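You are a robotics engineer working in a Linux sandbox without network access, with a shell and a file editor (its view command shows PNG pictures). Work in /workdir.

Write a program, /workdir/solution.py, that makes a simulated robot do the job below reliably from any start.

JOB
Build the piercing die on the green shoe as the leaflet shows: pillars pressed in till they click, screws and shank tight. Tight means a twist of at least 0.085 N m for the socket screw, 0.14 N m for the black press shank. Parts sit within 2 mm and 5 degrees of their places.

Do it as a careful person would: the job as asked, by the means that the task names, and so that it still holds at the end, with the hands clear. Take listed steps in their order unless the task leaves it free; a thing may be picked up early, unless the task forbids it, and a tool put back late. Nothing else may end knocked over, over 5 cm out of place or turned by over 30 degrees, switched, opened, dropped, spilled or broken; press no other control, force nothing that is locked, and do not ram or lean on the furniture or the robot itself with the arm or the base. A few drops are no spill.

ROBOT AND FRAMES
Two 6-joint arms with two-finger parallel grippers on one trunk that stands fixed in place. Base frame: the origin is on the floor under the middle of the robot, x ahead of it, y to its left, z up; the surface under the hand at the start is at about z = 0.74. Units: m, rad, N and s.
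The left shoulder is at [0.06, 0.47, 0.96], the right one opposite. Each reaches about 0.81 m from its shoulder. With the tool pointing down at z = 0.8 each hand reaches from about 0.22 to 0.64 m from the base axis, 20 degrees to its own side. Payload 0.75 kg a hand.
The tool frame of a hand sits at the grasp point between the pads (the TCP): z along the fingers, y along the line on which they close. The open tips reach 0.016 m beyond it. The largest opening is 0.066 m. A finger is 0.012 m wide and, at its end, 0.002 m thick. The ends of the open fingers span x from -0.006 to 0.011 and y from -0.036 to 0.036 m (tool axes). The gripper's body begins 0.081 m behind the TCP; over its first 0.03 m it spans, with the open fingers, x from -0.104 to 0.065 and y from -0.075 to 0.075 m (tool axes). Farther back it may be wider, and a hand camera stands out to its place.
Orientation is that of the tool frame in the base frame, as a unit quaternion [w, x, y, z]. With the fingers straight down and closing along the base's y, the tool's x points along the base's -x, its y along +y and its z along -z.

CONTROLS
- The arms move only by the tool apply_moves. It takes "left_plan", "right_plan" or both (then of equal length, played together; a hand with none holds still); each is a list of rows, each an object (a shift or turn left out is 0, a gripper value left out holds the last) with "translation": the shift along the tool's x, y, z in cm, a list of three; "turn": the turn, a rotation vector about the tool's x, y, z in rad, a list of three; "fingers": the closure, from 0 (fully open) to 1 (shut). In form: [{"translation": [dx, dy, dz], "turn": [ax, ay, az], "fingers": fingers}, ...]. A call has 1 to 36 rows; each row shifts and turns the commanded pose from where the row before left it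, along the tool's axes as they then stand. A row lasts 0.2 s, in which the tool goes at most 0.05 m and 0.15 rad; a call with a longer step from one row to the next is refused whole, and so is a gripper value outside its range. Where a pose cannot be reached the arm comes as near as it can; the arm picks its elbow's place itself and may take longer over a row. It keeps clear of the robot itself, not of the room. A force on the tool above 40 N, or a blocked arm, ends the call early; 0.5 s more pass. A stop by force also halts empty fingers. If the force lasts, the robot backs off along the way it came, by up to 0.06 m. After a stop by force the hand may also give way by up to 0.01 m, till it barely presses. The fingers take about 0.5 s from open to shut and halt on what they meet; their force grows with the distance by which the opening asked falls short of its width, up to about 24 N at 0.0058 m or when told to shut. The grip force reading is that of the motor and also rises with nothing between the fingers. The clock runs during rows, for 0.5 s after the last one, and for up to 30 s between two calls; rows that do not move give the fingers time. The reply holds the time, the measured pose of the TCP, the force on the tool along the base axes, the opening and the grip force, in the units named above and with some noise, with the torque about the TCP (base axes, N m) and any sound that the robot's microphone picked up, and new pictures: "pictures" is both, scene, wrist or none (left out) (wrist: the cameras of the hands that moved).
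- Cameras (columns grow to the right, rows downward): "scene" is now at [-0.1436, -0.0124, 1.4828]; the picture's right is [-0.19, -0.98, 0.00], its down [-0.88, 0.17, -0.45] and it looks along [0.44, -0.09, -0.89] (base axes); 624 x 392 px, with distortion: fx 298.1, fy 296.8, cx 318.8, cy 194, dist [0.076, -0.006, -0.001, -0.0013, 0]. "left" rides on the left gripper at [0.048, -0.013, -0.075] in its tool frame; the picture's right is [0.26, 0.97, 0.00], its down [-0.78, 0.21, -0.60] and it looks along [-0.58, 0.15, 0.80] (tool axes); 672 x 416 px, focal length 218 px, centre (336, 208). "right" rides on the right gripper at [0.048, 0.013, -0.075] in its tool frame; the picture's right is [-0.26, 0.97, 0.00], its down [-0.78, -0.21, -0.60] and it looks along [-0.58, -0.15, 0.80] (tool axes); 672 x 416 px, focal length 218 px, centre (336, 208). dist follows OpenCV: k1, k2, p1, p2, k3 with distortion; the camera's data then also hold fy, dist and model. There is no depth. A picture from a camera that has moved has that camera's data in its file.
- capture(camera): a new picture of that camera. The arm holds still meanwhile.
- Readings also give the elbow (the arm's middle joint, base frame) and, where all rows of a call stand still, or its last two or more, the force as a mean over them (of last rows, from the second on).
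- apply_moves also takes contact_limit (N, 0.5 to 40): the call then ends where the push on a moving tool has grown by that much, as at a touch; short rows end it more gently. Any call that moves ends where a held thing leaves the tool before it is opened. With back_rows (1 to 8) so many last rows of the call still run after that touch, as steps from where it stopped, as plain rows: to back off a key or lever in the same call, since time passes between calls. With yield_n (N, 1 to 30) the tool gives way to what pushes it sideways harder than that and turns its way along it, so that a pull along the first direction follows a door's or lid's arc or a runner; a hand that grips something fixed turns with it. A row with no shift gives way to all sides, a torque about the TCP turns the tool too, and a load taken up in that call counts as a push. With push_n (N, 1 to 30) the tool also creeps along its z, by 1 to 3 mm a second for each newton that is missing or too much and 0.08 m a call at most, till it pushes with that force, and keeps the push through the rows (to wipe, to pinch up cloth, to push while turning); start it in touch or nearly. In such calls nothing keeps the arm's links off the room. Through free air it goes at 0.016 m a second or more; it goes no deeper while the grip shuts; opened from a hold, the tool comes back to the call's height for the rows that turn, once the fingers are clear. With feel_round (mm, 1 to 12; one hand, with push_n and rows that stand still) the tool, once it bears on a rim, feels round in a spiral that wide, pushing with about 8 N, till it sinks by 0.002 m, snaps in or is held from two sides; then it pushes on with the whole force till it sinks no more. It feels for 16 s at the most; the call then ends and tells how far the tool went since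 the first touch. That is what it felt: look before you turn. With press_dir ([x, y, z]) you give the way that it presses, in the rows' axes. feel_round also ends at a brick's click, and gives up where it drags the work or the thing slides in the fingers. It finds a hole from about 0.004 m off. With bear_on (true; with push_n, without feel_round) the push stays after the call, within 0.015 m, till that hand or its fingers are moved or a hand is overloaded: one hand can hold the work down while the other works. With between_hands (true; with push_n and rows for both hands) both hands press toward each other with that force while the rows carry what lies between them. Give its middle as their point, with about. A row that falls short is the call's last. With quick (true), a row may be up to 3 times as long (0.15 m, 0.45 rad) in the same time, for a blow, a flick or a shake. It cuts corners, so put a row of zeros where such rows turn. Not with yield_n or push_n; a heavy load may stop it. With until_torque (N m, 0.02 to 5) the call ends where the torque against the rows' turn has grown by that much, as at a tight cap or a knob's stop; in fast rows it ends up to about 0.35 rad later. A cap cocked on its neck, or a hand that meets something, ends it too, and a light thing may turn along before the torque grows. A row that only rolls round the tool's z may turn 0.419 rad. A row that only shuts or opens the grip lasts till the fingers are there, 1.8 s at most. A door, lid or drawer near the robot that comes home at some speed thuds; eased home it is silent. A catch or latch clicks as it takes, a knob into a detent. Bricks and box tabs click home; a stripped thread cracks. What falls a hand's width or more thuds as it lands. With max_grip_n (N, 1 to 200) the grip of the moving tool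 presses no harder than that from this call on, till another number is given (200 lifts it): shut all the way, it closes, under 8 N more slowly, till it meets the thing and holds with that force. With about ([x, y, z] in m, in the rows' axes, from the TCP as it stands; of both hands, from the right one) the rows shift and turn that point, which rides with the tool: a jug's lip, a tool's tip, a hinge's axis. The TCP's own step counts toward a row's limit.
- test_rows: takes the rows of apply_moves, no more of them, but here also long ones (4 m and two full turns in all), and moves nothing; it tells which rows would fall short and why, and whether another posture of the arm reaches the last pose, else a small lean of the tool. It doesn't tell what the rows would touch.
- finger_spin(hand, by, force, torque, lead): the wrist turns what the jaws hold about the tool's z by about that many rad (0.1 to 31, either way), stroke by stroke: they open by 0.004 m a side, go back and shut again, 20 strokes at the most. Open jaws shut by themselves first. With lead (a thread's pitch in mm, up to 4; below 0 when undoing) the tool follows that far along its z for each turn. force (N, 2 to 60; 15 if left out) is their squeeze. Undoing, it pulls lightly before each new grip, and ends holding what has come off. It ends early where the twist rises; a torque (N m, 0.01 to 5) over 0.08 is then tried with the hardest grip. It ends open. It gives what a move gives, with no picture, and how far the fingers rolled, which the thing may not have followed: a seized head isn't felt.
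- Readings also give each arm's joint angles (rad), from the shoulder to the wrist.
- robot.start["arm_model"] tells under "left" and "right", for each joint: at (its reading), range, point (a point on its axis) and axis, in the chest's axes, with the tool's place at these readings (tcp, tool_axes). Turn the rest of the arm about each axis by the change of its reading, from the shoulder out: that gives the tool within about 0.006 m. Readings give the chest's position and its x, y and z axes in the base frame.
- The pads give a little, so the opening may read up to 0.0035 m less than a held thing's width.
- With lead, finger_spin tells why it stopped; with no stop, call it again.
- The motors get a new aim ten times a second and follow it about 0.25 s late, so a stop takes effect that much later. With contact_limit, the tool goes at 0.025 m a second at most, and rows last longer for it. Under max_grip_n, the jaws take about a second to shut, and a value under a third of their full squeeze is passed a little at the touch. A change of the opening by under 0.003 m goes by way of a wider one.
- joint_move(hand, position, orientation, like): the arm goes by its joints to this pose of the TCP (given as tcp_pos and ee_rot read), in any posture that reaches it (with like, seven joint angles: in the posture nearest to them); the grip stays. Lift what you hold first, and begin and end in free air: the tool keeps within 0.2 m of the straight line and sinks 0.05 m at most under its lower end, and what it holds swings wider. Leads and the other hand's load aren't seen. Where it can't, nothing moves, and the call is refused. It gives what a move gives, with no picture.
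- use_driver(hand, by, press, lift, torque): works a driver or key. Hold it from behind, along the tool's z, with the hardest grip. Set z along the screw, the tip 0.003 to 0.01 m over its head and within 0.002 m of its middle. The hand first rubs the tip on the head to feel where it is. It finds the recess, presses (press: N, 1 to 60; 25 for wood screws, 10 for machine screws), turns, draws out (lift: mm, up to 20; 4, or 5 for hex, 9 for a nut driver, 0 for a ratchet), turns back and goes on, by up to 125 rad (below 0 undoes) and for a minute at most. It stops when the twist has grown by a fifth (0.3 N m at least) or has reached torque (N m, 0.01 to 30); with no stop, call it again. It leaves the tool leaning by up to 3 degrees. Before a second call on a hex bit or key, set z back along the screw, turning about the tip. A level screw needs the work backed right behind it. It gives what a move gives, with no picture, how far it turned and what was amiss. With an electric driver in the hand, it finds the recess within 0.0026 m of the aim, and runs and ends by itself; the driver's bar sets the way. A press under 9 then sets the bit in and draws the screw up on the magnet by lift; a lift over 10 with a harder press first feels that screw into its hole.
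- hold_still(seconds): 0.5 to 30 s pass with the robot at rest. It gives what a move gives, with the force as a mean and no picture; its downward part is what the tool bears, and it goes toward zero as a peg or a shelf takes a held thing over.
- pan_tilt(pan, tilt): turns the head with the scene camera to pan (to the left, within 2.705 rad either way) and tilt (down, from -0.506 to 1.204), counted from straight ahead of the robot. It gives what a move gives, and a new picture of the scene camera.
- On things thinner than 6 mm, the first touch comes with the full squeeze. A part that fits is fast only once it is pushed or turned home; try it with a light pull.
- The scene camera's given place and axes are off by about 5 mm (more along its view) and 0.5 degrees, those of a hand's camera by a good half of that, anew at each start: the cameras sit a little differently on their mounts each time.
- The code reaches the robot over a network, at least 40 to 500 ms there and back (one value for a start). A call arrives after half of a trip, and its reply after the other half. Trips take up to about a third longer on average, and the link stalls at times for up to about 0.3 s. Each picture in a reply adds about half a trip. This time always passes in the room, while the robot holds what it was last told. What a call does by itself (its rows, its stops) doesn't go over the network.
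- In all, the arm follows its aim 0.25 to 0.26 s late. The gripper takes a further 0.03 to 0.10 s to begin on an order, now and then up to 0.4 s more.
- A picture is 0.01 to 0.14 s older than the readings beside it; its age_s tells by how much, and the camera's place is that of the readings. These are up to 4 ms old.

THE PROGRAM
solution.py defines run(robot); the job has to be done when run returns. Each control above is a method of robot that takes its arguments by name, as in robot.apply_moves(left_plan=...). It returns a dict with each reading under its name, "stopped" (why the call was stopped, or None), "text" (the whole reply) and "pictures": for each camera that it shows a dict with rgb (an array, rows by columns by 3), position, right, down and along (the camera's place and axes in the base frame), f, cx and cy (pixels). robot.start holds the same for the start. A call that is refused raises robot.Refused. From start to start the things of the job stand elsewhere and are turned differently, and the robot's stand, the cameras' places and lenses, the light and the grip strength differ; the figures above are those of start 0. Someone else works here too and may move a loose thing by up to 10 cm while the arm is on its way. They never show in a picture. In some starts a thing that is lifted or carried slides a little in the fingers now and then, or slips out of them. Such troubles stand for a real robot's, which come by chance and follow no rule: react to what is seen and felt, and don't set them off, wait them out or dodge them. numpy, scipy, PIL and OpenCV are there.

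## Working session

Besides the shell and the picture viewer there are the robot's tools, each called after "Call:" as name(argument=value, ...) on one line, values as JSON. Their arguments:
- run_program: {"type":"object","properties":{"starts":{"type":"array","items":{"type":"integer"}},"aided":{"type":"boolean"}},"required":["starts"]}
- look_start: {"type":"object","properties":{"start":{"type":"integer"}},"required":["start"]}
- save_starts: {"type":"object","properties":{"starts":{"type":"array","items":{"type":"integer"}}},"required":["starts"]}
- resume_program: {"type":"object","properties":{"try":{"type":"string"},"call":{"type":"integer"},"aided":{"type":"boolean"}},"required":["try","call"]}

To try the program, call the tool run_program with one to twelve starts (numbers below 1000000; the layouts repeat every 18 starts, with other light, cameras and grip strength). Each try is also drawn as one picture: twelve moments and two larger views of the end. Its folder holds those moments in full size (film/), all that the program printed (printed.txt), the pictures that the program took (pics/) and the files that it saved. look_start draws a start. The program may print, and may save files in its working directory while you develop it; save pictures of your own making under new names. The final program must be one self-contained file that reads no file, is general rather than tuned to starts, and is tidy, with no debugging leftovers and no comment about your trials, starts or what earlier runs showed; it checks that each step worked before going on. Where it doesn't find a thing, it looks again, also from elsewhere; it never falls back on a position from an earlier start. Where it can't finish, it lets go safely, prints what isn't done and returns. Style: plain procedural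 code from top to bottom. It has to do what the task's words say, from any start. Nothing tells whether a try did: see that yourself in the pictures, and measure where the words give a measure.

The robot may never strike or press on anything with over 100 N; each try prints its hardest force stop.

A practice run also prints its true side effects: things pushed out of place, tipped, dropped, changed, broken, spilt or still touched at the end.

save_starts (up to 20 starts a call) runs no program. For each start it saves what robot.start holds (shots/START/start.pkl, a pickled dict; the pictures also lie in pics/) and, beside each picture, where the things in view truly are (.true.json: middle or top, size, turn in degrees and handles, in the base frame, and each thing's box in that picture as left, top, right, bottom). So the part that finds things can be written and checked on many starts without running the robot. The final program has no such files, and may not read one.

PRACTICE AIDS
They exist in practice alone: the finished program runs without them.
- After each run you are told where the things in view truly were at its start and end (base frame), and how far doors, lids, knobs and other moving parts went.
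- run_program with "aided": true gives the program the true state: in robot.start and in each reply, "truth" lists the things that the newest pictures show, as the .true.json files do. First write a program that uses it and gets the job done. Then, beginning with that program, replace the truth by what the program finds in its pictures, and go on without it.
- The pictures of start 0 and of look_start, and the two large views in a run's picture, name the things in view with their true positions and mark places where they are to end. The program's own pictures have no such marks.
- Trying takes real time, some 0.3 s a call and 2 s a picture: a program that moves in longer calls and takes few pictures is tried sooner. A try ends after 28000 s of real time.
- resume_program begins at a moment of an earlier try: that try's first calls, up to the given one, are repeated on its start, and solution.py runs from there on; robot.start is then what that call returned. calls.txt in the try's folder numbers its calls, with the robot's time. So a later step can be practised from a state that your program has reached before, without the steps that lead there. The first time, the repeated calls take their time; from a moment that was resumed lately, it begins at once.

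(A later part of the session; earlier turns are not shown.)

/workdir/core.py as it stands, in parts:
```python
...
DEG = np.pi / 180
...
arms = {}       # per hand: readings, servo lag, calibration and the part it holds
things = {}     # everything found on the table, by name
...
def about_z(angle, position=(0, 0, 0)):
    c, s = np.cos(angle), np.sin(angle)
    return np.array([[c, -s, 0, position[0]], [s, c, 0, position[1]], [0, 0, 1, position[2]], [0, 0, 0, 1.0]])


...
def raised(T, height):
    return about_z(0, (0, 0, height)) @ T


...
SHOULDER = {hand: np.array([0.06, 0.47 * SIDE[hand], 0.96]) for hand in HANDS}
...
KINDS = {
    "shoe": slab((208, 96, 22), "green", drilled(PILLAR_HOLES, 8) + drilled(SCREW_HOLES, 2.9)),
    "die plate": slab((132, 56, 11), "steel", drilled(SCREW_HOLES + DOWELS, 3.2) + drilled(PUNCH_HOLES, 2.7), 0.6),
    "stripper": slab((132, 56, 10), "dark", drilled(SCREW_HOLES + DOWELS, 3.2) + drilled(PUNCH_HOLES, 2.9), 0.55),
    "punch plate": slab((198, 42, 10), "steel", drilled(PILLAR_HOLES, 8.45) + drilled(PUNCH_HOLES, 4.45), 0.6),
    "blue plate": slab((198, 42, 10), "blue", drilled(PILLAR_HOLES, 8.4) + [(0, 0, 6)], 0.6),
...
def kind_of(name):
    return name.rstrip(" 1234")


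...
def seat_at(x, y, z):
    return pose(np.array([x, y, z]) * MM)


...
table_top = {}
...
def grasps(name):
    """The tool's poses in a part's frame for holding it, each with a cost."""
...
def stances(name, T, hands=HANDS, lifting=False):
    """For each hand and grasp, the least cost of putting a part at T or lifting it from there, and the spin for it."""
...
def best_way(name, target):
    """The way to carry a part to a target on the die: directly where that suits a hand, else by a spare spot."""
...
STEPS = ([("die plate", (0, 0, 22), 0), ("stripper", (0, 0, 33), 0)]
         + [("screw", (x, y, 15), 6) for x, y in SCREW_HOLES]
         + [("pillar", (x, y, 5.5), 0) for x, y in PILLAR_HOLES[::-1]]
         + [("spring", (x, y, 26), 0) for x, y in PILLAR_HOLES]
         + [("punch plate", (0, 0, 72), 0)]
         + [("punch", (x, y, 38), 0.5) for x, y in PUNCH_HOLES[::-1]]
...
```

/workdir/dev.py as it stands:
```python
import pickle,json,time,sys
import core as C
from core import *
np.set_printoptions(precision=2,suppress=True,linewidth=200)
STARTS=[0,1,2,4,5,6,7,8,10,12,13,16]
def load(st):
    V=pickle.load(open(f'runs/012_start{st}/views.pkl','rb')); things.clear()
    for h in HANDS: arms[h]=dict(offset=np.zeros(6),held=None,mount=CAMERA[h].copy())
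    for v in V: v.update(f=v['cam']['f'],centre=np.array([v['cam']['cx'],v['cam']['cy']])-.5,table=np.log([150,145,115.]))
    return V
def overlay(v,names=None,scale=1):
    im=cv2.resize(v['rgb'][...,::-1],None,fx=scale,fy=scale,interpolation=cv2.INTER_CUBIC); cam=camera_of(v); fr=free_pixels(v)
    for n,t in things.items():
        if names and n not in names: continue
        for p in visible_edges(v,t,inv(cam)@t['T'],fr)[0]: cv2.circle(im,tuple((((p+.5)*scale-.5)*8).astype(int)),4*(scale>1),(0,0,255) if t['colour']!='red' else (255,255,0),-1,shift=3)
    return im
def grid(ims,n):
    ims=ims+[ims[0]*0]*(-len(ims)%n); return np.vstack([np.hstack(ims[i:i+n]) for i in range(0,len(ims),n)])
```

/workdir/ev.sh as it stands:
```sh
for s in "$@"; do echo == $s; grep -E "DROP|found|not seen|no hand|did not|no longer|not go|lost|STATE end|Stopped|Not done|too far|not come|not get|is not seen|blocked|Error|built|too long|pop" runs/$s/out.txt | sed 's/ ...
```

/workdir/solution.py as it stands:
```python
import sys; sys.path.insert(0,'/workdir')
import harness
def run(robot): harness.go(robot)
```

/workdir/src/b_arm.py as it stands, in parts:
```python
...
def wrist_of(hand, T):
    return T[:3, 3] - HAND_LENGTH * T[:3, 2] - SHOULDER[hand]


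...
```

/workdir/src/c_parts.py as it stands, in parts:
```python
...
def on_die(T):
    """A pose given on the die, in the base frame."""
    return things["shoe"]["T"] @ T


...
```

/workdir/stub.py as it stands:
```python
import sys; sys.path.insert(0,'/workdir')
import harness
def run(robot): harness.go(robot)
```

```bash
cd /workdir && cat > t83.py <<'EOF'
"""best way for the farthest punch in each layout"""
from dev import *
import glob,re
done={}
for f in sorted(glob.glob('runs/0[34]*_start*/out.txt'),reverse=True):
    s=int(re.search(r'start(\d+)',f).group(1))
    m=re.search(r'(\d+) +\d+ +== STATE step 12',open(f).read())
    if not m or done.get(s%18,0)>=2: continue
    done[s%18]=done.get(s%18,0)+1
    a,t,tt,n,more=pickle.load(open(f[:-7]+f'state_{m.group(1)}.pkl','rb'))
    for k in t: t[k].update(KINDS[kind_of(k)])
    arms.update(a); things.clear(); things.update(t); table_top.update(tt)
    name=[k for k in things if kind_of(k)=='punch' and 'seat' not in things[k]][0]
    w=best_way(name,raised(seat_at(*STEPS[12][1]),.0005)); g=w['grasp']
    print(s%18,f[5:17],np.round(things[name]['T'][:2,3],3),'reach %.3f'%np.hypot(*(things[name]['T'][:2,3]-SHOULDER['left'][:2])),w.get('hand'),'c%.1f'%w['cost'],'lean %.0f'%(np.arccos(-g[2,2])/DEG),w['seated'],flush=True)
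EOF
python t83.py | sort -n
```

```text
0 041_start144 [0.52 0.29] reach 0.495 left c0.0 lean 0 True
0 045_start180 [0.52 0.29] reach 0.495 left c0.0 lean 0 True
1 045_start181 [0.59 0.17] reach 0.613 left c1.3 lean 15 True
1 049_start181 [0.59 0.17] reach 0.613 left c1.4 lean 15 True
2 044_start164 [0.54 0.26] reach 0.525 left c0.0 lean 0 True
2 049_start182 [0.54 0.25] reach 0.526 left c0.0 lean 0 True
3 044_start165 [0.55 0.28] reach 0.521 left c0.0 lean 0 True
3 049_start183 [0.55 0.32] reach 0.516 left c0.0 lean 0 True
4 044_start166 [0.6  0.07] reach 0.678 left c9.1 lean 30 True
4 049_start184 [0.61 0.06] reach 0.680 left c8.7 lean 30 True
5 044_start167 [0.66 0.16] reach 0.677 left c8.4 lean 30 True
5 049_start185 [0.66 0.16] reach 0.677 left c8.5 lean 30 True
6 044_start168 [0.5  0.27] reach 0.487 left c0.1 lean 5 True
6 049_start186 [0.5  0.27] reach 0.486 left c0.1 lean 5 True
7 043_start151 [0.5  0.25] reach 0.489 left c0.0 lean 0 True
7 044_start169 [0.5  0.25] reach 0.490 left c0.0 lean 0 True
8 044_start152 [0.64 0.4 ] reach 0.581 left c0.3 lean 10 True
8 045_start170 [0.64 0.4 ] reach 0.581 left c0.2 lean 10 True
9 045_start171 [0.57 0.22] reach 0.567 left c0.1 lean 5 True
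9 049_start171 [0.55 0.15] reach 0.583 left c0.3 lean 10 True
10 043_start154 [0.6  0.17] reach 0.616 left c1.4 lean 15 True
10 044_start172 [0.6  0.17] reach 0.615 left c1.3 lean 15 True
11 045_start173 [0.52 0.22] reach 0.524 left c0.1 lean 5 True
11 049_start173 [0.52 0.22] reach 0.523 left c0.1 lean 5 True
12 043_start156 [0.54 0.23] reach 0.533 left c0.0 lean 0 True
12 045_start174 [0.54 0.23] reach 0.533 left c0.0 lean 0 True
13 045_start175 [0.51 0.27] reach 0.487 left c0.0 lean 0 True
13 049_start157 [0.5  0.27] reach 0.486 left c0.0 lean 0 True
14 037_start122 [0.51 0.24] reach 0.500 left c0.0 lean 5 True
14 045_start176 [0.51 0.24] reach 0.500 left c0.0 lean 5 True
15 045_start177 [0.54 0.25] reach 0.529 left c0.0 lean 5 True
15 049_start177 [0.54 0.25] reach 0.529 left c0.0 lean 5 True
16 044_start160 [0.59 0.28] reach 0.566 left c0.1 lean 5 True
16 049_start178 [0.59 0.28] reach 0.565 left c0.1 lean 5 True
17 043_start161 [0.5 0.2] reach 0.517 left c0.1 lean 5 True
17 049_start179 [0.5 0.2] reach 0.516 left c0.1 lean 5 True
```

```bash
cd /workdir && cat > t84.py <<'EOF'
from dev import *
for f in ('049_start185/state_711','049_start184/state_579'):
    a,t,tt,n,more=pickle.load(open(f'runs/{f}.pkl','rb'))
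    for k in t: t[k].update(KINDS[kind_of(k)])
    arms.update(a); things.clear(); things.update(t); table_top.update(tt)
    name=[k for k in things if kind_of(k)=='punch' and 'seat' not in things[k]][0]
    here=stances(name,things[name]['T'],lifting=True); goal=stances(name,on_die(raised(seat_at(*STEPS[12][1]),.0005))); G=grasps(name)
    for k in here:
        g=G[k[1]][0]; print(k,'lean %.0f'%(np.arctan2(g[0,2],-g[2,2])/DEG),G[k[1]][1],'%.1f'%here[k][0],goal.get(k,[None])[0],'far %.3f'%np.linalg.norm(wrist_of(k[0],things[name]['T']@about_z(here[k][1])@g)))
EOF
python t84.py; grep "pick_up punch" runs/049_start184/out.txt runs/044_start16[67]/out.txt; sed -n 20,45p src/c_parts.py
```

```text
('left', 29) lean -65 2.6265481604058043 6.2 13.103452360793383 far 0.563
('left', 31) lean -60 2.2380055331268385 2.1 14.036295684368321 far 0.565
('left', 33) lean -55 1.880546316030191 1.9 14.671566417351762 far 0.551
('left', 35) lean -50 1.5541705091158602 1.6 14.119327516877384 far 0.558
('left', 37) lean -45 1.2588781123838466 1.5 13.376785179002198 far 0.552
('left', 39) lean -40 0.9946691258341506 1.3 12.065714684614075 far 0.553
('left', 41) lean -35 0.7615435494667715 1.3 9.84810918108279 far 0.560
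('left', 43) lean -30 0.5595013832817096 1.9 7.889902984571785 far 0.572
('left', 55) lean 30 0.5595013832817096 1.1 7.3444506358268065 far 0.574
('left', 56) lean 35 0.7615435494667715 0.5 9.89318610174998 far 0.558
('left', 58) lean 40 0.9946691258341506 0.9 11.014657838856888 far 0.555
('left', 60) lean 45 1.2588781123838466 1.3 11.787185612751275 far 0.554
('left', 62) lean 50 1.5541705091158602 1.6 11.708498336687251 far 0.559
('left', 64) lean 55 1.880546316030191 1.9 11.636818359803925 far 0.552
('left', 66) lean 60 2.2380055331268385 2.2 13.979277378801058 far 0.566
('left', 68) lean 65 2.6265481604058043 2.5 13.660914992900498 far 0.563
('left', 70) lean 70 3 3.0 12.341824804587295 far 0.562
('left', 29) lean -65 2.6265481604058043 4.2 13.526917230288113 far 0.545
('left', 31) lean -60 2.2380055331268385 5.8 14.52214495943182 far 0.532
('left', 33) lean -55 1.880546316030191 3.1 15.559801937003918 far 0.538
('left', 35) lean -50 1.5541705091158602 1.8 15.267740563582217 far 0.560
('left', 37) lean -45 1.2588781123838466 1.6 14.072295332346991 far 0.555
('left', 39) lean -40 0.9946691258341506 1.5 12.321589773375123 far 0.566
('left', 41) lean -35 0.7615435494667715 1.4 9.639004452187413 far 0.563
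('left', 43) lean -30 0.5595013832817096 2.1 7.562467699721312 far 0.575
('left', 55) lean 30 0.5595013832817096 1.3 7.363990313576048 far 0.576
('left', 56) lean 35 0.7615435494667715 0.7 9.509493609712964 far 0.562
('left', 58) lean 40 0.9946691258341506 1.1 10.6082930854704 far 0.558
('left', 60) lean 45 1.2588781123838466 1.4 11.47561043747902 far 0.557
('left', 62) lean 50 1.5541705091158602 1.7 12.015596619394847 far 0.562
('left', 64) lean 55 1.880546316030191 2.1 11.533777058910687 far 0.555
('left', 66) lean 60 2.2380055331268385 2.5 15.249311504729352 far 0.569
('left', 68) lean 65 2.6265481604058043 2.9 13.92525329546644 far 0.566
('left', 70) lean 70 3 4.3 12.664494944458342 far 0.525
runs/049_start184/out.txt: 438  890   pick_up punch plate right c0.5 lean -5
runs/049_start184/out.txt: 463  932   pick_up punch 1 left c4.8 lean 25
runs/049_start184/out.txt: 511 1032   pick_up punch 2 left c3.2 lean 20
runs/049_start184/out.txt: 541 1083   pick_up punch 3 left c4.5 lean 25
runs/049_start184/out.txt: 579 1152   pick_up punch 4 left c5.8 lean 35
runs/044_start166/out.txt: 458  937   pick_up punch plate right c0.5 lean -5
runs/044_start166/out.txt: 482  979   pick_up punch 1 left c4.7 lean 25
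runs/044_start166/out.txt: 515 1048   pick_up punch 2 left c3.1 lean 20
runs/044_start166/out.txt: 544 1104   pick_up punch 3 left c4.4 lean 25
runs/044_start166/out.txt: 572 1153   pick_up punch 4 left c5.6 lean 35
runs/044_start167/out.txt: 469  996   pick_up punch plate right c0.3 lean 0
runs/044_start167/out.txt: 495 1043   pick_up punch 1 left c2.5 lean 20
runs/044_start167/out.txt: 533 1127   pick_up punch 1 right c0.0 lean 0
runs/044_start167/out.txt: 589 1240   pick_up punch 2 left c1.5 lean 15
runs/044_start167/out.txt: 624 1318   pick_up punch 3 left c3.3 lean 20
runs/044_start167/out.txt: 652 1371   pick_up punch 4 left c5.3 lean 35
    return [(x, y, radius) for x, y in places]


PILLAR_HOLES = [(-83, 0), (83, 0)]
PUNCH_HOLES = [(-49.5, 0), (-16.5, 0), (16.5, 0), (49.5, 0)]
SCREW_HOLES = [(-57, 21), (57, -21)]
DOWELS = [(-57, -21), (57, 21)]
KINDS = {
    "shoe": slab((208, 96, 22), "green", drilled(PILLAR_HOLES, 8) + drilled(SCREW_HOLES, 2.9)),
    "die plate": slab((132, 56, 11), "steel", drilled(SCREW_HOLES + DOWELS, 3.2) + drilled(PUNCH_HOLES, 2.7), 0.6),
    "stripper": slab((132, 56, 10), "dark", drilled(SCREW_HOLES + DOWELS, 3.2) + drilled(PUNCH_HOLES, 2.9), 0.55),
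    "punch plate": slab((198, 42, 10), "steel", drilled(PILLAR_HOLES, 8.45) + drilled(PUNCH_HOLES, 4.45), 0.6),
    "blue plate": slab((198, 42, 10), "blue", drilled(PILLAR_HOLES, 8.4) + [(0, 0, 6)], 0.6),
    "screw": turned([(2.1, 0, 0.8), (2.75, 0.8, 28), (4.85, 28, 33.7)], "dark", 0.01, 4),
    "pillar": turned([(8, 0, 105), (12, 16.5, 20.5), (6.3, 105, 110)], "steel", 0.17, -2.6),
    "spring": turned([(12.9, 0, 46)], "red", 0.04),
    "punch": turned([(2.05, 0, 1), (2.15, 1, 19.8), (3.8, 19.8, 44), (6.3, 44, 53.8)], "steel", 0.02, 5),
    "shank": turned([(6, 0, 9.5), (12.4, 9.5, 48), (11, 10, 49.5)], "dark", 0.14),
    "dowel": turned([(3, 0, 22)], "steel"),
    "rack": slab((250, 34, 40), "wood"),
    "short rest": slab((92, 160, 20), "wood"),
    "long rest": slab((148, 160, 20), "wood"),
    "block": slab((150, 36, 26), "wood", [(-55, 0, 3.3), (-15, 0, 3.3), (40, 0, 6.3)]),
    "post": slab((33, 33, 60), "wood"),
    "key": turned([(3, 0, 22), (7, 22, 34)], "dark"),
    "handle": slab((62, 25, 26), "orange"),
```

```bash
cd /workdir && cp core.py v/core_050.py && cp stub.py solution.py
```

```text
(no output)
```

Call:
run_program(starts=[185,202,187,188,189,190,191,192,193,194,195,196], aided=true)

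```text
start 185: the program ran to its end; ended at 2093 s after 915 calls; force stops 0; side effects: none; picture: runs/050_start185/film.png
truly, at the start (base frame, m): bright die plate middle [0.368, 0.226, 0.765], turned -117.0 degrees; black stripper plate middle [0.457, 0.181, 0.765], turned -117.0 degrees; red die spring middle [0.317, -0.245, 0.763], turned 165.0 degrees; red die spring middle [0.402, -0.109, 0.763], turned -48.0 degrees; piercing punch middle [0.605, 0.261, 0.777], turned -62.0 degrees; piercing punch middle [0.622, 0.229, 0.777], turned -62.0 degrees; piercing punch middle [0.639, 0.197, 0.777], turned -62.0 degrees; piercing punch middle [0.656, 0.165, 0.777], turned -62.0 degrees; grey punch plate middle [0.404, -0.266, 0.765], turned -103.0 degrees; blue pressure plate middle [0.491, -0.287, 0.765], turned -103.0 degrees; guide pillar middle [0.559, 0.349, 0.819], turned -62.0 degrees; socket screw middle [0.557, -0.392, 0.757], turned 22.0 degrees; guide pillar middle [0.584, 0.301, 0.819], turned -62.0 degrees; socket screw middle [0.684, -0.156, 0.757], turned 168.0 degrees; black press shank middle [0.701, -0.324, 0.765], turned -41.0 degrees; green die shoe middle [0.549, -0.05, 0.762], turned -90.0 degrees
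truly, at the end (base frame, m): bright die plate middle [0.526, -0.027, 0.767], turned 88.0 degrees; black stripper plate middle [0.527, -0.027, 0.778], turned -92.0 degrees; red die spring middle [0.523, -0.109, 0.789], turned 174.0 degrees; red die spring middle [0.529, 0.056, 0.789], turned 48.0 degrees; piercing punch middle [0.524, -0.075, 0.805], turned -102.0 degrees; piercing punch middle [0.525, -0.043, 0.805], turned -102.0 degrees; piercing punch middle [0.527, -0.01, 0.805], turned -96.0 degrees; piercing punch middle [0.528, 0.023, 0.805], turned 9.0 degrees; grey punch plate middle [0.526, -0.026, 0.817], turned -92.0 degrees; blue pressure plate middle [0.526, -0.026, 0.837], turned -92.0 degrees; guide pillar middle [0.53, 0.057, 0.8], turned -110.0 degrees; socket screw middle [0.55, 0.03, 0.772], turned 52.0 degrees; guide pillar middle [0.523, -0.109, 0.8], turned -165.0 degrees; black press shank middle [0.526, -0.026, 0.858], turned -16.0 degrees; plate rest middle [0.447, -0.276, 0.75], turned -103.0 degrees; orange hex key middle [0.614, -0.39, 0.809], turned -90.0 degrees

start 202: the program ran to its end; ended at 1772 s after 854 calls; force stops 0; side effects: none; picture: runs/050_start202/film.png
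truly, at the start (base frame, m): bright die plate middle [0.38, 0.147, 0.765], turned -75.0 degrees; black stripper plate middle [0.476, 0.173, 0.765], turned -75.0 degrees; red die spring middle [0.378, -0.079, 0.763], turned -77.0 degrees; red die spring middle [0.39, -0.245, 0.763], turned -40.0 degrees; piercing punch middle [0.602, 0.167, 0.777], turned -90.0 degrees; piercing punch middle [0.602, 0.131, 0.777], turned -90.0 degrees; piercing punch middle [0.602, 0.095, 0.777], turned -90.0 degrees; piercing punch middle [0.602, 0.059, 0.777], turned -90.0 degrees; grey punch plate middle [0.35, -0.383, 0.765], turned -92.0 degrees; blue pressure plate middle [0.44, -0.386, 0.765], turned -92.0 degrees; guide pillar middle [0.601, 0.267, 0.819], turned -90.0 degrees; socket screw middle [0.319, -0.254, 0.757], turned 70.0 degrees; guide pillar middle [0.601, 0.212, 0.819], turned -90.0 degrees; socket screw middle [0.505, -0.324, 0.757], turned 81.0 degrees; black press shank middle [0.514, -0.432, 0.765], turned -96.0 degrees; orange hex key middle [0.564, -0.44, 0.809], turned -90.0 degrees
truly, at the end (base frame, m): bright die plate middle [0.474, -0.065, 0.767], turned 89.0 degrees; black stripper plate middle [0.474, -0.065, 0.778], turned -91.0 degrees; red die spring middle [0.473, -0.147, 0.789], turned -86.0 degrees; red die spring middle [0.475, 0.018, 0.789], turned -72.0 degrees; piercing punch middle [0.474, -0.113, 0.805], turned -106.0 degrees; piercing punch middle [0.474, -0.081, 0.805], turned -125.0 degrees; piercing punch middle [0.474, -0.048, 0.805], turned -122.0 degrees; piercing punch middle [0.474, -0.015, 0.805], turned -141.0 degrees; grey punch plate middle [0.474, -0.064, 0.817], turned -91.0 degrees; blue pressure plate middle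 [0.474, -0.065, 0.837], turned -91.0 degrees; guide pillar middle [0.475, 0.019, 0.8], turned -126.0 degrees; socket screw middle [0.453, -0.121, 0.772], turned 58.0 degrees; guide pillar middle [0.474, -0.147, 0.8], turned 175.0 degrees; socket screw middle [0.496, -0.008, 0.772], turned 43.0 degrees; black press shank middle [0.474, -0.065, 0.858], turned -61.0 degrees; plate rest middle [0.395, -0.384, 0.75], turned -92.0 degrees

start 187: the program ran to its end; ended at 1876 s after 792 calls; force stops 1, the hardest at 40 N; side effects: none; picture: runs/050_start187/film.png
truly, at the start (base frame, m): bright die plate middle [0.286, 0.296, 0.765], turned -94.0 degrees; black stripper plate middle [0.385, 0.289, 0.765], turned -94.0 degrees; red die spring middle [0.215, 0.253, 0.763], turned 137.0 degrees; red die spring middle [0.282, 0.091, 0.763], turned -173.0 degrees; piercing punch middle [0.5, 0.286, 0.777], turned -97.0 degrees; piercing punch middle [0.496, 0.25, 0.777], turned -97.0 degrees; piercing punch middle [0.492, 0.214, 0.777], turned -97.0 degrees; piercing punch middle [0.488, 0.178, 0.777], turned -97.0 degrees; grey punch plate middle [0.246, -0.229, 0.765], turned -75.0 degrees; blue pressure plate middle [0.333, -0.205, 0.765], turned -75.0 degrees; guide pillar middle [0.512, 0.385, 0.819], turned -97.0 degrees; guide pillar middle [0.506, 0.33, 0.819], turned -97.0 degrees; socket screw middle [0.455, -0.078, 0.757], turned -104.0 degrees; black press shank middle [0.483, -0.025, 0.765], turned 31.0 degrees; drilled block middle [0.5, 0.286, 0.76], turned -97.0 degrees; plate rest middle [0.335, 0.292, 0.75], turned -94.0 degrees
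truly, at the end (base frame, m): bright die plate middle [0.376, 0.056, 0.767], turned -95.0 degrees; black stripper plate middle [0.376, 0.056, 0.778], turned -95.0 degrees; red die spring middle [0.37, -0.027, 0.789], turned -156.0 degrees; red die spring middle [0.383, 0.138, 0.789], turned -157.0 degrees; piercing punch middle [0.375, 0.039, 0.805], turned -133.0 degrees; piercing punch middle [0.378, 0.072, 0.805], turned -127.0 degrees; piercing punch middle [0.38, 0.104, 0.805], turned -145.0 degrees; grey punch plate middle [0.376, 0.056, 0.817], turned -94.0 degrees; blue pressure plate middle [0.376, 0.056, 0.837], turned 86.0 degrees; guide pillar middle [0.37, -0.027, 0.8], turned -96.0 degrees; socket screw middle [0.351, 0.001, 0.772], turned -128.0 degrees; guide pillar middle [0.383, 0.139, 0.8], turned -129.0 degrees; black press shank middle [0.376, 0.056, 0.858], turned 92.0 degrees; orange hex key middle [0.439, -0.343, 0.809], turned -93.0 degrees; plate rest middle [0.335, 0.292, 0.75], turned -94.0 degrees; plate rest middle [0.29, -0.217, 0.75], turned -75.0 degrees

start 188: the program ran to its end; ended at 1811 s after 886 calls; force stops 0; side effects: none; picture: runs/050_start188/film.png
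truly, at the start (base frame, m): bright die plate middle [0.427, 0.349, 0.765], turned -88.0 degrees; black stripper plate middle [0.527, 0.352, 0.765], turned -88.0 degrees; red die spring middle [0.645, 0.208, 0.763], turned 176.0 degrees; red die spring middle [0.389, 0.022, 0.763], turned -70.0 degrees; piercing punch middle [0.634, 0.403, 0.777], turned -106.0 degrees; piercing punch middle [0.624, 0.369, 0.777], turned -106.0 degrees; piercing punch middle [0.614, 0.334, 0.777], turned -106.0 degrees; grey punch plate middle [0.414, -0.165, 0.765], turned -90.0 degrees; blue pressure plate middle [0.504, -0.165, 0.765], turned -90.0 degrees; guide pillar middle [0.661, 0.5, 0.819], turned -106.0 degrees; socket screw middle [0.34, -0.163, 0.757], turned -137.0 degrees; guide pillar middle [0.646, 0.447, 0.819], turned -106.0 degrees; socket screw middle [0.633, 0.067, 0.757], turned -98.0 degrees; black press shank middle [0.56, -0.128, 0.765], turned 102.0 degrees; plate rest middle [0.459, -0.165, 0.75], turned -90.0 degrees; green die shoe middle [0.549, 0.1, 0.762], turned -90.0 degrees
truly, at the end (base frame, m): bright die plate middle [0.528, 0.071, 0.767], turned -94.0 degrees; black stripper plate middle [0.528, 0.072, 0.778], turned -94.0 degrees; red die spring middle [0.522, -0.011, 0.789], turned 104.0 degrees; red die spring middle [0.533, 0.154, 0.789], turned -98.0 degrees; piercing punch middle [0.53, 0.12, 0.805], turned 167.0 degrees; piercing punch middle [0.524, 0.023, 0.805], turned -155.0 degrees; piercing punch middle [0.526, 0.055, 0.805], turned -150.0 degrees; piercing punch middle [0.528, 0.088, 0.805], turned -144.0 degrees; grey punch plate middle [0.528, 0.071, 0.817], turned -94.0 degrees; blue pressure plate middle [0.528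, 0.071, 0.837], turned -94.0 degrees; guide pillar middle [0.533, 0.154, 0.8], turned 159.0 degrees; guide pillar middle [0.522, -0.011, 0.8], turned 37.0 degrees; socket screw middle [0.503, 0.016, 0.772], turned -56.0 degrees; black press shank middle [0.528, 0.071, 0.858], turned 126.0 degrees; plate rest middle [0.477, 0.351, 0.75], turned -88.0 degrees

start 189: the program ran to its end; ended at 1587 s after 791 calls; force stops 0; side effects: none; picture: runs/050_start189/film.png
truly, at the start (base frame, m): bright die plate middle [0.338, 0.198, 0.765], turned -67.0 degrees; black stripper plate middle [0.43, 0.238, 0.765], turned -67.0 degrees; red die spring middle [0.351, -0.049, 0.763], turned -158.0 degrees; red die spring middle [0.609, -0.055, 0.763], turned 70.0 degrees; piercing punch middle [0.579, 0.248, 0.777], turned -107.0 degrees; piercing punch middle [0.568, 0.213, 0.777], turned -107.0 degrees; piercing punch middle [0.558, 0.179, 0.777], turned -107.0 degrees; piercing punch middle [0.547, 0.145, 0.777], turned -107.0 degrees; grey punch plate middle [0.329, -0.282, 0.765], turned -87.0 degrees; blue pressure plate middle [0.419, -0.278, 0.765], turned -87.0 degrees; guide pillar middle [0.609, 0.343, 0.819], turned -107.0 degrees; socket screw middle [0.41, -0.025, 0.757], turned -109.0 degrees; guide pillar middle [0.592, 0.291, 0.819], turned -107.0 degrees; socket screw middle [0.352, -0.16, 0.757], turned -103.0 degrees; black press shank middle [0.521, -0.188, 0.765], turned 174.0 degrees; steel wire length middle [0.406, 0.905, 0.766], turned -90.0 degrees
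truly, at the end (base frame, m): bright die plate middle [0.477, 0.001, 0.767], turned -89.0 degrees; black stripper plate middle [0.476, 0.002, 0.778], turned -89.0 degrees; red die spring middle [0.476, 0.084, 0.789], turned -61.0 degrees; red die spring middle [0.478, -0.081, 0.789], turned 12.0 degrees; piercing punch middle [0.475, 0.051, 0.805], turned -165.0 degrees; grey punch plate middle [0.476, 0.002, 0.817], turned 91.0 degrees; blue pressure plate middle [0.476, 0.002, 0.837], turned -89.0 degrees; guide pillar middle [0.478, -0.081, 0.8], turned -122.0 degrees; socket screw middle [0.457, -0.056, 0.772], turned -32.0 degrees; guide pillar middle [0.476, 0.085, 0.8], turned -137.0 degrees; black press shank middle [0.476, 0.002, 0.858], turned -159.0 degrees; plate rest middle [0.374, -0.28, 0.75], turned -87.0 degrees; plate rest middle [0.384, 0.218, 0.75], turned -67.0 degrees; orange hex key middle [0.588, -0.342, 0.809], turned -90.0 degrees

start 190: the program ran to its end; ended at 1717 s after 815 calls; force stops 0; side effects: none; picture: runs/050_start190/film.png
truly, at the start (base frame, m): bright die plate middle [0.415, 0.258, 0.765], turned -103.0 degrees; black stripper plate middle [0.512, 0.236, 0.765], turned -103.0 degrees; red die spring middle [0.396, -0.044, 0.763], turned -73.0 degrees; red die spring middle [0.411, -0.096, 0.763], turned -118.0 degrees; piercing punch middle [0.609, 0.285, 0.777], turned -95.0 degrees; piercing punch middle [0.606, 0.249, 0.777], turned -95.0 degrees; piercing punch middle [0.603, 0.213, 0.777], turned -95.0 degrees; piercing punch middle [0.6, 0.177, 0.777], turned -95.0 degrees; grey punch plate middle [0.436, -0.242, 0.765], turned -96.0 degrees; blue pressure plate middle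 [0.526, -0.252, 0.765], turned -96.0 degrees; guide pillar middle [0.618, 0.384, 0.819], turned -95.0 degrees; guide pillar middle [0.613, 0.329, 0.819], turned -95.0 degrees; black press shank middle [0.348, -0.316, 0.765], turned 151.0 degrees; steel wire length middle [0.456, 0.905, 0.766], turned -90.0 degrees; wire rest middle [0.456, 0.905, 0.753], turned -90.0 degrees; green die shoe middle [0.549, 0.0, 0.762], turned -90.0 degrees
truly, at the end (base frame, m): bright die plate middle [0.541, -0.001, 0.767], turned -90.0 degrees; black stripper plate middle [0.541, -0.001, 0.778], turned -90.0 degrees; red die spring middle [0.541, 0.082, 0.789], turned 35.0 degrees; red die spring middle [0.541, -0.083, 0.789], turned -114.0 degrees; piercing punch middle [0.541, -0.017, 0.805], turned -137.0 degrees; piercing punch middle [0.541, -0.049, 0.805], turned -138.0 degrees; piercing punch middle [0.541, 0.016, 0.805], turned -127.0 degrees; piercing punch middle [0.541, 0.048, 0.805], turned -11.0 degrees; grey punch plate middle [0.541, -0.001, 0.817], turned -90.0 degrees; blue pressure plate middle [0.542, -0.001, 0.837], turned -90.0 degrees; guide pillar middle [0.541, -0.084, 0.8], turned -123.0 degrees; socket screw middle [0.52, -0.058, 0.772], turned 62.0 degrees; guide pillar middle [0.542, 0.082, 0.8], turned -134.0 degrees; black press shank middle [0.542, -0.001, 0.858], turned 44.0 degrees; plate rest middle [0.463, 0.247, 0.75], turned -103.0 degrees; plate rest middle [0.481, -0.247, 0.75], turned -96.0 degrees

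start 191: the program ran to its end; ended at 1516 s after 686 calls; force stops 0; side effects: none; picture: runs/050_start191/film.png
truly, at the start (base frame, m): bright die plate middle [0.309, 0.183, 0.765], turned -71.0 degrees; black stripper plate middle [0.404, 0.216, 0.765], turned -71.0 degrees; red die spring middle [0.544, -0.05, 0.763], turned -177.0 degrees; red die spring middle [0.59, -0.105, 0.763], turned 155.0 degrees; piercing punch middle [0.518, 0.222, 0.777], turned -84.0 degrees; piercing punch middle [0.521, 0.187, 0.777], turned -84.0 degrees; piercing punch middle [0.525, 0.151, 0.777], turned -84.0 degrees; piercing punch middle [0.528, 0.115, 0.777], turned -84.0 degrees; grey punch plate middle [0.278, -0.342, 0.765], turned -88.0 degrees; blue pressure plate middle [0.368, -0.34, 0.765], turned -88.0 degrees; guide pillar middle [0.508, 0.322, 0.819], turned -84.0 degrees; guide pillar middle [0.513, 0.267, 0.819], turned -84.0 degrees; socket screw middle [0.537, -0.123, 0.757], turned -104.0 degrees; black press shank middle [0.223, -0.294, 0.765], turned 59.0 degrees; plate rest middle [0.356, 0.2, 0.75], turned -71.0 degrees; green die shoe middle [0.449, -0.05, 0.762], turned -90.0 degrees
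truly, at the end (base frame, m): bright die plate middle [0.429, -0.038, 0.767], turned 92.0 degrees; black stripper plate middle [0.429, -0.038, 0.778], turned 92.0 degrees; red die spring middle [0.426, 0.044, 0.789], turned -144.0 degrees; red die spring middle [0.431, -0.121, 0.789], turned 98.0 degrees; piercing punch middle [0.427, 0.01, 0.805], turned -144.0 degrees; piercing punch middle [0.428, -0.022, 0.805], turned -110.0 degrees; piercing punch middle [0.429, -0.054, 0.805], turned -112.0 degrees; piercing punch middle [0.43, -0.087, 0.805], turned -108.0 degrees; grey punch plate middle [0.428, -0.038, 0.817], turned -88.0 degrees; blue pressure plate middle [0.428, -0.038, 0.837], turned -88.0 degrees; guide pillar middle [0.426, 0.045, 0.8], turned -119.0 degrees; socket screw middle [0.409, -0.096, 0.772], turned -48.0 degrees; guide pillar middle [0.431, -0.121, 0.8], turned 174.0 degrees; black press shank middle [0.428, -0.038, 0.858], turned 18.0 degrees; orange hex key middle [0.477, -0.357, 0.809], turned -119.0 degrees; plate rest middle [0.323, -0.341, 0.75], turned -88.0 degrees

start 192: the program ran to its end; ended at 1715 s after 813 calls; force stops 0; side effects: none; picture: runs/050_start192/film.png
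truly, at the start (base frame, m): bright die plate middle [0.262, 0.246, 0.765], turned -70.0 degrees; black stripper plate middle [0.356, 0.28, 0.765], turned -70.0 degrees; red die spring middle [0.438, 0.308, 0.763], turned 1.0 degrees; red die spring middle [0.322, 0.008, 0.763], turned -60.0 degrees; piercing punch middle [0.542, 0.264, 0.777], turned -99.0 degrees; piercing punch middle [0.536, 0.229, 0.777], turned -99.0 degrees; piercing punch middle [0.531, 0.193, 0.777], turned -99.0 degrees; piercing punch middle [0.525, 0.157, 0.777], turned -99.0 degrees; grey punch plate middle [0.273, -0.252, 0.765], turned -88.0 degrees; blue pressure plate middle [0.363, -0.249, 0.765], turned -88.0 degrees; guide pillar middle [0.557, 0.363, 0.819], turned -99.0 degrees; socket screw middle [0.482, -0.238, 0.757], turned 26.0 degrees; guide pillar middle [0.549, 0.309, 0.819], turned -99.0 degrees; socket screw middle [0.463, -0.162, 0.757], turned 167.0 degrees; black press shank middle [0.595, -0.158, 0.753], turned -77.0 degrees; drilled block middle [0.542, 0.264, 0.76], turned -99.0 degrees
truly, at the end (base frame, m): bright die plate middle [0.427, 0.005, 0.767], turned 86.0 degrees; black stripper plate middle [0.427, 0.005, 0.778], turned -94.0 degrees; red die spring middle [0.432, 0.087, 0.789], turned -33.0 degrees; red die spring middle [0.42, -0.077, 0.789], turned 33.0 degrees; piercing punch middle [0.427, 0.021, 0.805], turned -135.0 degrees; piercing punch middle [0.43, 0.053, 0.805], turned -151.0 degrees; piercing punch middle [0.425, -0.012, 0.805], turned -130.0 degrees; grey punch plate middle [0.426, 0.005, 0.817], turned 86.0 degrees; blue pressure plate middle [0.426, 0.005, 0.837], turned -94.0 degrees; guide pillar middle [0.42, -0.078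, 0.8], turned -122.0 degrees; socket screw middle [0.401, -0.05, 0.772], turned 36.0 degrees; guide pillar middle [0.433, 0.088, 0.8], turned -135.0 degrees; socket screw middle [0.452, 0.06, 0.772], turned 136.0 degrees; black press shank middle [0.426, 0.005, 0.858], turned 98.0 degrees; plate rest middle [0.309, 0.263, 0.75], turned -70.0 degrees; plate rest middle [0.318, -0.25, 0.75], turned -88.0 degrees

start 193: the program ran to its end; ended at 1896 s after 793 calls; force stops 0; side effects: none; picture: runs/050_start193/film.png
truly, at the start (base frame, m): bright die plate middle [0.282, 0.258, 0.765], turned -74.0 degrees; black stripper plate middle [0.378, 0.286, 0.765], turned -74.0 degrees; red die spring middle [0.331, 0.059, 0.763], turned 58.0 degrees; red die spring middle [0.567, 0.109, 0.763], turned -107.0 degrees; piercing punch middle [0.507, 0.276, 0.777], turned -89.0 degrees; piercing punch middle [0.507, 0.24, 0.777], turned -89.0 degrees; piercing punch middle [0.508, 0.204, 0.777], turned -89.0 degrees; piercing punch middle [0.508, 0.168, 0.777], turned -89.0 degrees; grey punch plate middle [0.294, -0.219, 0.765], turned -98.0 degrees; blue pressure plate middle [0.383, -0.231, 0.765], turned -98.0 degrees; guide pillar middle [0.505, 0.376, 0.819], turned -89.0 degrees; socket screw middle [0.585, -0.14, 0.757], turned 116.0 degrees; guide pillar middle [0.506, 0.321, 0.819], turned -89.0 degrees; socket screw middle [0.663, -0.224, 0.757], turned 156.0 degrees; black press shank middle [0.554, 0.033, 0.765], turned 66.0 degrees; plate rest middle [0.33, 0.272, 0.75], turned -74.0 degrees
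truly, at the end (base frame, m): bright die plate middle [0.428, -0.001, 0.767], turned 89.0 degrees; black stripper plate middle [0.428, -0.001, 0.778], turned -91.0 degrees; red die spring middle [0.429, 0.082, 0.789], turned 74.0 degrees; red die spring middle [0.426, -0.083, 0.789], turned -166.0 degrees; piercing punch middle [0.428, 0.049, 0.805], turned -135.0 degrees; piercing punch middle [0.428, 0.016, 0.805], turned -120.0 degrees; piercing punch middle [0.427, -0.017, 0.805], turned -113.0 degrees; piercing punch middle [0.426, -0.049, 0.805], turned -116.0 degrees; grey punch plate middle [0.428, 0.0, 0.817], turned 89.0 degrees; blue pressure plate middle [0.427, -0.001, 0.837], turned -91.0 degrees; guide pillar middle [0.426, -0.083, 0.8], turned -76.0 degrees; guide pillar middle [0.429, 0.083, 0.8], turned -118.0 degrees; socket screw middle [0.406, -0.057, 0.772], turned 120.0 degrees; black press shank middle [0.427, -0.001, 0.858], turned 20.0 degrees; orange hex key middle [0.514, -0.34, 0.809], turned -90.0 degrees; plate rest middle [0.33, 0.272, 0.75], turned -74.0 degrees

start 194: the program ran to its end; ended at 1828 s after 852 calls; force stops 0; side effects: none; picture: runs/050_start194/film.png
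truly, at the start (base frame, m): bright die plate middle [0.31, 0.217, 0.765], turned -101.0 degrees; black stripper plate middle [0.408, 0.197, 0.765], turned -101.0 degrees; red die spring middle [0.362, -0.116, 0.763], turned -90.0 degrees; red die spring middle [0.408, -0.001, 0.763], turned -38.0 degrees; piercing punch middle [0.501, 0.24, 0.777], turned -93.0 degrees; piercing punch middle [0.499, 0.204, 0.777], turned -93.0 degrees; piercing punch middle [0.497, 0.168, 0.777], turned -93.0 degrees; piercing punch middle [0.495, 0.132, 0.777], turned -93.0 degrees; grey punch plate middle [0.378, -0.303, 0.765], turned -86.0 degrees; blue pressure plate middle [0.468, -0.297, 0.765], turned -86.0 degrees; guide pillar middle [0.507, 0.34, 0.819], turned -93.0 degrees; socket screw middle [0.295, 0.008, 0.757], turned -142.0 degrees; guide pillar middle [0.504, 0.285, 0.819], turned -93.0 degrees; socket screw middle [0.406, -0.161, 0.757], turned 159.0 degrees; black press shank middle [0.304, -0.233, 0.765], turned 40.0 degrees; plate rest middle [0.359, 0.207, 0.75], turned -101.0 degrees
truly, at the end (base frame, m): bright die plate middle [0.476, -0.036, 0.767], turned 88.0 degrees; black stripper plate middle [0.476, -0.036, 0.778], turned -92.0 degrees; red die spring middle [0.473, -0.119, 0.789], turned -89.0 degrees; red die spring middle [0.479, 0.046, 0.789], turned 34.0 degrees; piercing punch middle [0.478, 0.013, 0.805], turned -140.0 degrees; piercing punch middle [0.476, -0.02, 0.805], turned -122.0 degrees; piercing punch middle [0.475, -0.052, 0.805], turned -121.0 degrees; piercing punch middle [0.474, -0.085, 0.805], turned -125.0 degrees; grey punch plate middle [0.476, -0.036, 0.817], turned -92.0 degrees; blue pressure plate middle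 [0.476, -0.036, 0.837], turned -92.0 degrees; guide pillar middle [0.479, 0.047, 0.8], turned -134.0 degrees; socket screw middle [0.499, 0.02, 0.772], turned -89.0 degrees; guide pillar middle [0.473, -0.119, 0.8], turned 150.0 degrees; black press shank middle [0.476, -0.036, 0.858], turned 59.0 degrees; orange hex key middle [0.552, -0.393, 0.809], turned -91.0 degrees; plate rest middle [0.423, -0.3, 0.75], turned -86.0 degrees

start 195: the program ran to its end; ended at 1861 s after 870 calls; force stops 0; side effects: none; picture: runs/050_start195/film.png
truly, at the start (base frame, m): bright die plate middle [0.33, 0.194, 0.765], turned -83.0 degrees; black stripper plate middle [0.429, 0.207, 0.765], turned -83.0 degrees; red die spring middle [0.283, -0.171, 0.763], turned -148.0 degrees; red die spring middle [0.578, -0.087, 0.763], turned -169.0 degrees; piercing punch middle [0.537, 0.256, 0.777], turned -105.0 degrees; piercing punch middle [0.528, 0.221, 0.777], turned -105.0 degrees; piercing punch middle [0.519, 0.186, 0.777], turned -105.0 degrees; piercing punch middle [0.51, 0.151, 0.777], turned -105.0 degrees; grey punch plate middle [0.291, -0.357, 0.765], turned -71.0 degrees; blue pressure plate middle [0.376, -0.328, 0.765], turned -71.0 degrees; guide pillar middle [0.563, 0.352, 0.819], turned -105.0 degrees; socket screw middle [0.24, -0.01, 0.757], turned -103.0 degrees; guide pillar middle [0.549, 0.299, 0.819], turned -105.0 degrees; socket screw middle [0.6, -0.165, 0.757], turned 79.0 degrees; black press shank middle [0.556, -0.43, 0.765], turned -47.0 degrees; plate rest middle [0.379, 0.2, 0.75], turned -83.0 degrees
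truly, at the end (base frame, m): bright die plate middle [0.427, -0.044, 0.767], turned 86.0 degrees; black stripper plate middle [0.428, -0.044, 0.778], turned -94.0 degrees; red die spring middle [0.422, -0.127, 0.789], turned -149.0 degrees; red die spring middle [0.433, 0.038, 0.789], turned -123.0 degrees; piercing punch middle [0.431, 0.004, 0.805], turned -172.0 degrees; piercing punch middle [0.429, -0.028, 0.805], turned -135.0 degrees; piercing punch middle [0.426, -0.061, 0.805], turned -136.0 degrees; grey punch plate middle [0.427, -0.044, 0.817], turned -94.0 degrees; blue pressure plate middle [0.428, -0.044, 0.837], turned -94.0 degrees; guide pillar middle [0.422, -0.127, 0.8], turned -86.0 degrees; socket screw middle [0.403, -0.1, 0.772], turned -65.0 degrees; guide pillar middle [0.433, 0.039, 0.8], turned -139.0 degrees; socket screw middle [0.452, 0.011, 0.772], turned 59.0 degrees; black press shank middle [0.428, -0.044, 0.858], turned -160.0 degrees; orange hex key middle [0.516, -0.425, 0.809], turned -94.0 degrees; plate rest middle [0.333, -0.342, 0.75], turned -71.0 degrees

start 196: the program ran to its end; ended at 1687 s after 791 calls; force stops 0; side effects: none; picture: runs/050_start196/film.png
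truly, at the start (base frame, m): bright die plate middle [0.383, 0.251, 0.765], turned -112.0 degrees; black stripper plate middle [0.476, 0.213, 0.765], turned -112.0 degrees; red die spring middle [0.652, -0.018, 0.763], turned -121.0 degrees; red die spring middle [0.429, 0.013, 0.763], turned 99.0 degrees; piercing punch middle [0.6, 0.312, 0.777], turned -102.0 degrees; piercing punch middle [0.593, 0.277, 0.777], turned -102.0 degrees; piercing punch middle [0.585, 0.242, 0.777], turned -102.0 degrees; piercing punch middle [0.577, 0.207, 0.777], turned -102.0 degrees; grey punch plate middle [0.429, -0.264, 0.765], turned -99.0 degrees; blue pressure plate middle [0.517, -0.279, 0.765], turned -99.0 degrees; guide pillar middle [0.622, 0.41, 0.819], turned -102.0 degrees; socket screw middle [0.344, -0.133, 0.757], turned -105.0 degrees; guide pillar middle [0.61, 0.356, 0.819], turned -102.0 degrees; socket screw middle [0.381, -0.011, 0.757], turned -138.0 degrees; black press shank middle [0.323, -0.191, 0.765], turned -126.0 degrees; plate rest middle [0.43, 0.232, 0.75], turned -112.0 degrees
truly, at the end (base frame, m): bright die plate middle [0.526, 0.01, 0.767], turned -89.0 degrees; black stripper plate middle [0.525, 0.01, 0.778], turned -89.0 degrees; red die spring middle [0.526, -0.073, 0.789], turned -11.0 degrees; red die spring middle [0.524, 0.092, 0.789], turned 173.0 degrees; piercing punch middle [0.525, 0.026, 0.805], turned -137.0 degrees; piercing punch middle [0.524, 0.058, 0.805], turned -159.0 degrees; piercing punch middle [0.525, -0.007, 0.805], turned -136.0 degrees; piercing punch middle [0.526, -0.039, 0.805], turned -137.0 degrees; grey punch plate middle [0.525, 0.01, 0.817], turned -89.0 degrees; blue pressure plate middle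 [0.525, 0.01, 0.837], turned -89.0 degrees; guide pillar middle [0.524, 0.093, 0.8], turned -152.0 degrees; socket screw middle [0.505, -0.047, 0.772], turned -107.0 degrees; guide pillar middle [0.526, -0.073, 0.8], turned 176.0 degrees; socket screw middle [0.546, 0.067, 0.772], turned -129.0 degrees; black press shank middle [0.525, 0.01, 0.858], turned -60.0 degrees; plate rest middle [0.473, -0.271, 0.75], turned -99.0 degrees
```

```bash
cd /workdir && bash ev.sh $(cd runs; ls -d 050_*) 2>&1 | cut -c1-200 | head -150; grep -E "tighten|screw_down|stopped in" runs/050_start*/out.txt | sed 's/runs.050_//; s/.out.txt//' | cut -c1-130 | awk '{k=$1; if(k!=p) printf "\n%s ",k; p=k; if($0~/screw_down/) printf " | "; else if ($0~/tighten/) printf "%s ",$6; else printf "[%s]",$0}'
```

```text
== 050_start185
pillar 2 has turned too far in the fingers
punch 4 did not come between the fingers
 638 1390    found punch 4 [660. 158. 777.] tilt 1 tb [-5.7  7.7  0.4] z[0.75, 0.804] tilt 0 yaw -62.0
punch 4 did not come between the fingers
 680 1537    found punch 4 [660. 158. 777.] tilt 1 tb [-5.6  7.7  0.3] z[0.75, 0.804] tilt 0 yaw -62.0
no hand can get at shank
 804 1868    found shank [ 698. -332.  766.] tilt 5 tb [ 2.7  7.9 -0.5] z[0.74, 0.789] tilt 0 yaw -41.0
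 888 2012  == STATE end
The die is built.
== 050_start187
shank is no longer where it was
 655 1537    found shank [ 448. -107.  753.] tilt 90 tb [-5.1 -2.6  0. ] z[0.735, 0.77] tilt 90 yaw -25.0
 767 1800  == STATE end
The die is built.
== 050_start188
pillar 2 has turned too far in the fingers
punch 1 did not come between the fingers
 736 1481    found punch 1 [637. 403. 777.] tilt 1 tb [-3.6  1.   0.2] z[0.75, 0.804] tilt 0 yaw -105.0
 859 1729  == STATE end
The die is built.
== 050_start189
 766 1511  == STATE end
The die is built.
== 050_start190
punch 4 did not come between the fingers
 661 1398    found punch 4 [601. 173. 776.] tilt 0 tb [-1.7  3.7  1.1] z[0.75, 0.804] tilt 0 yaw -95.0
 786 1633  == STATE end
The die is built.
== 050_start191
 657 1433  == STATE end
The die is built.
== 050_start192
 788 1639  == STATE end
The die is built.
== 050_start193
 767 1812  == STATE end
The die is built.
== 050_start194
 204  546    found stripper [328.  19. 783.] tilt 36 tb [-4.8 -1.9 -0.7] z[0.759, 0.806] tilt 36 yaw -96.0
 601 1325    found punch plate [ 389. -300.  765.] tilt 2 tb [-7.1 -1.1  0.1] z[0.76, 0.77] tilt 0 yaw -86.0
 827 1753  == STATE end
The die is built.
== 050_start195
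spring 1 is no longer where it was
  72  289     found spring 1 [345. -97. 763.] tilt 0 tb [-2.4  2.9  0. ] z[0.74, 0.786] tilt 0 yaw -153.0
 845 1786  == STATE end
The die is built.
== 050_start196
 765 1606  == STATE end
The die is built.
== 050_start202
punch 3 did not come between the fingers
 677 1416    found punch 3 [605. 102. 778.] tilt 1 tb [-3.3 -6.2 -0.5] z[0.75, 0.804] tilt 0 yaw -89.0
 830 1695  == STATE end
The die is built.

start185:  |  | screw True screw True  |  | screw True screw True  |  | shank True shank True 
start187:  |  | screw True screw True  |  | screw False screw True [start187: 307  734    # apply_moves stopped in row 12 (right hand): the force on the tool passed its limit at 40 N (the readings a]screw False screw True screw True screw True  |  | shank True shank True 
start188:  |  | screw True screw True screw True screw True  |  | screw True screw True screw True screw True  |  | shank True shank True 
start189:  |  | screw True screw True screw True screw True  |  | screw True screw True screw True screw True  |  | shank True shank True 
start190:  |  | screw True screw True  |  | screw True screw True  |  | shank True shank True 
start191:  |  | screw True screw True  |  | screw True screw True  |  | shank True shank True 
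start192:  |  | screw False screw True screw True screw True screw True  |  | screw True screw True screw True screw True  |  | shank True shank True 
start193:  |  | screw True screw True screw True screw True  |  | screw True screw True screw True screw True  |  | shank True shank True 
start194: [start194: 174  428    # apply_moves stopped in row 16 (left hand): the held thing left the tool; the commanded pose is now the mea] |  | screw True screw True  |  | screw True screw True [start194: 571 1209    # apply_moves stopped in row 8 (right hand): the held thing left the tool; the commanded pose is now the mea] |  | shank True shank True 
start195:  |  | screw False screw False screw False screw True screw True  |  | screw True screw True  |  | shank True shank True 
start196:  |  | screw True screw True  |  | screw True screw True  |  | shank True shank True 
start202:  |  | screw True screw True screw True  |  | screw True screw True  |  | shank True shank True 
```

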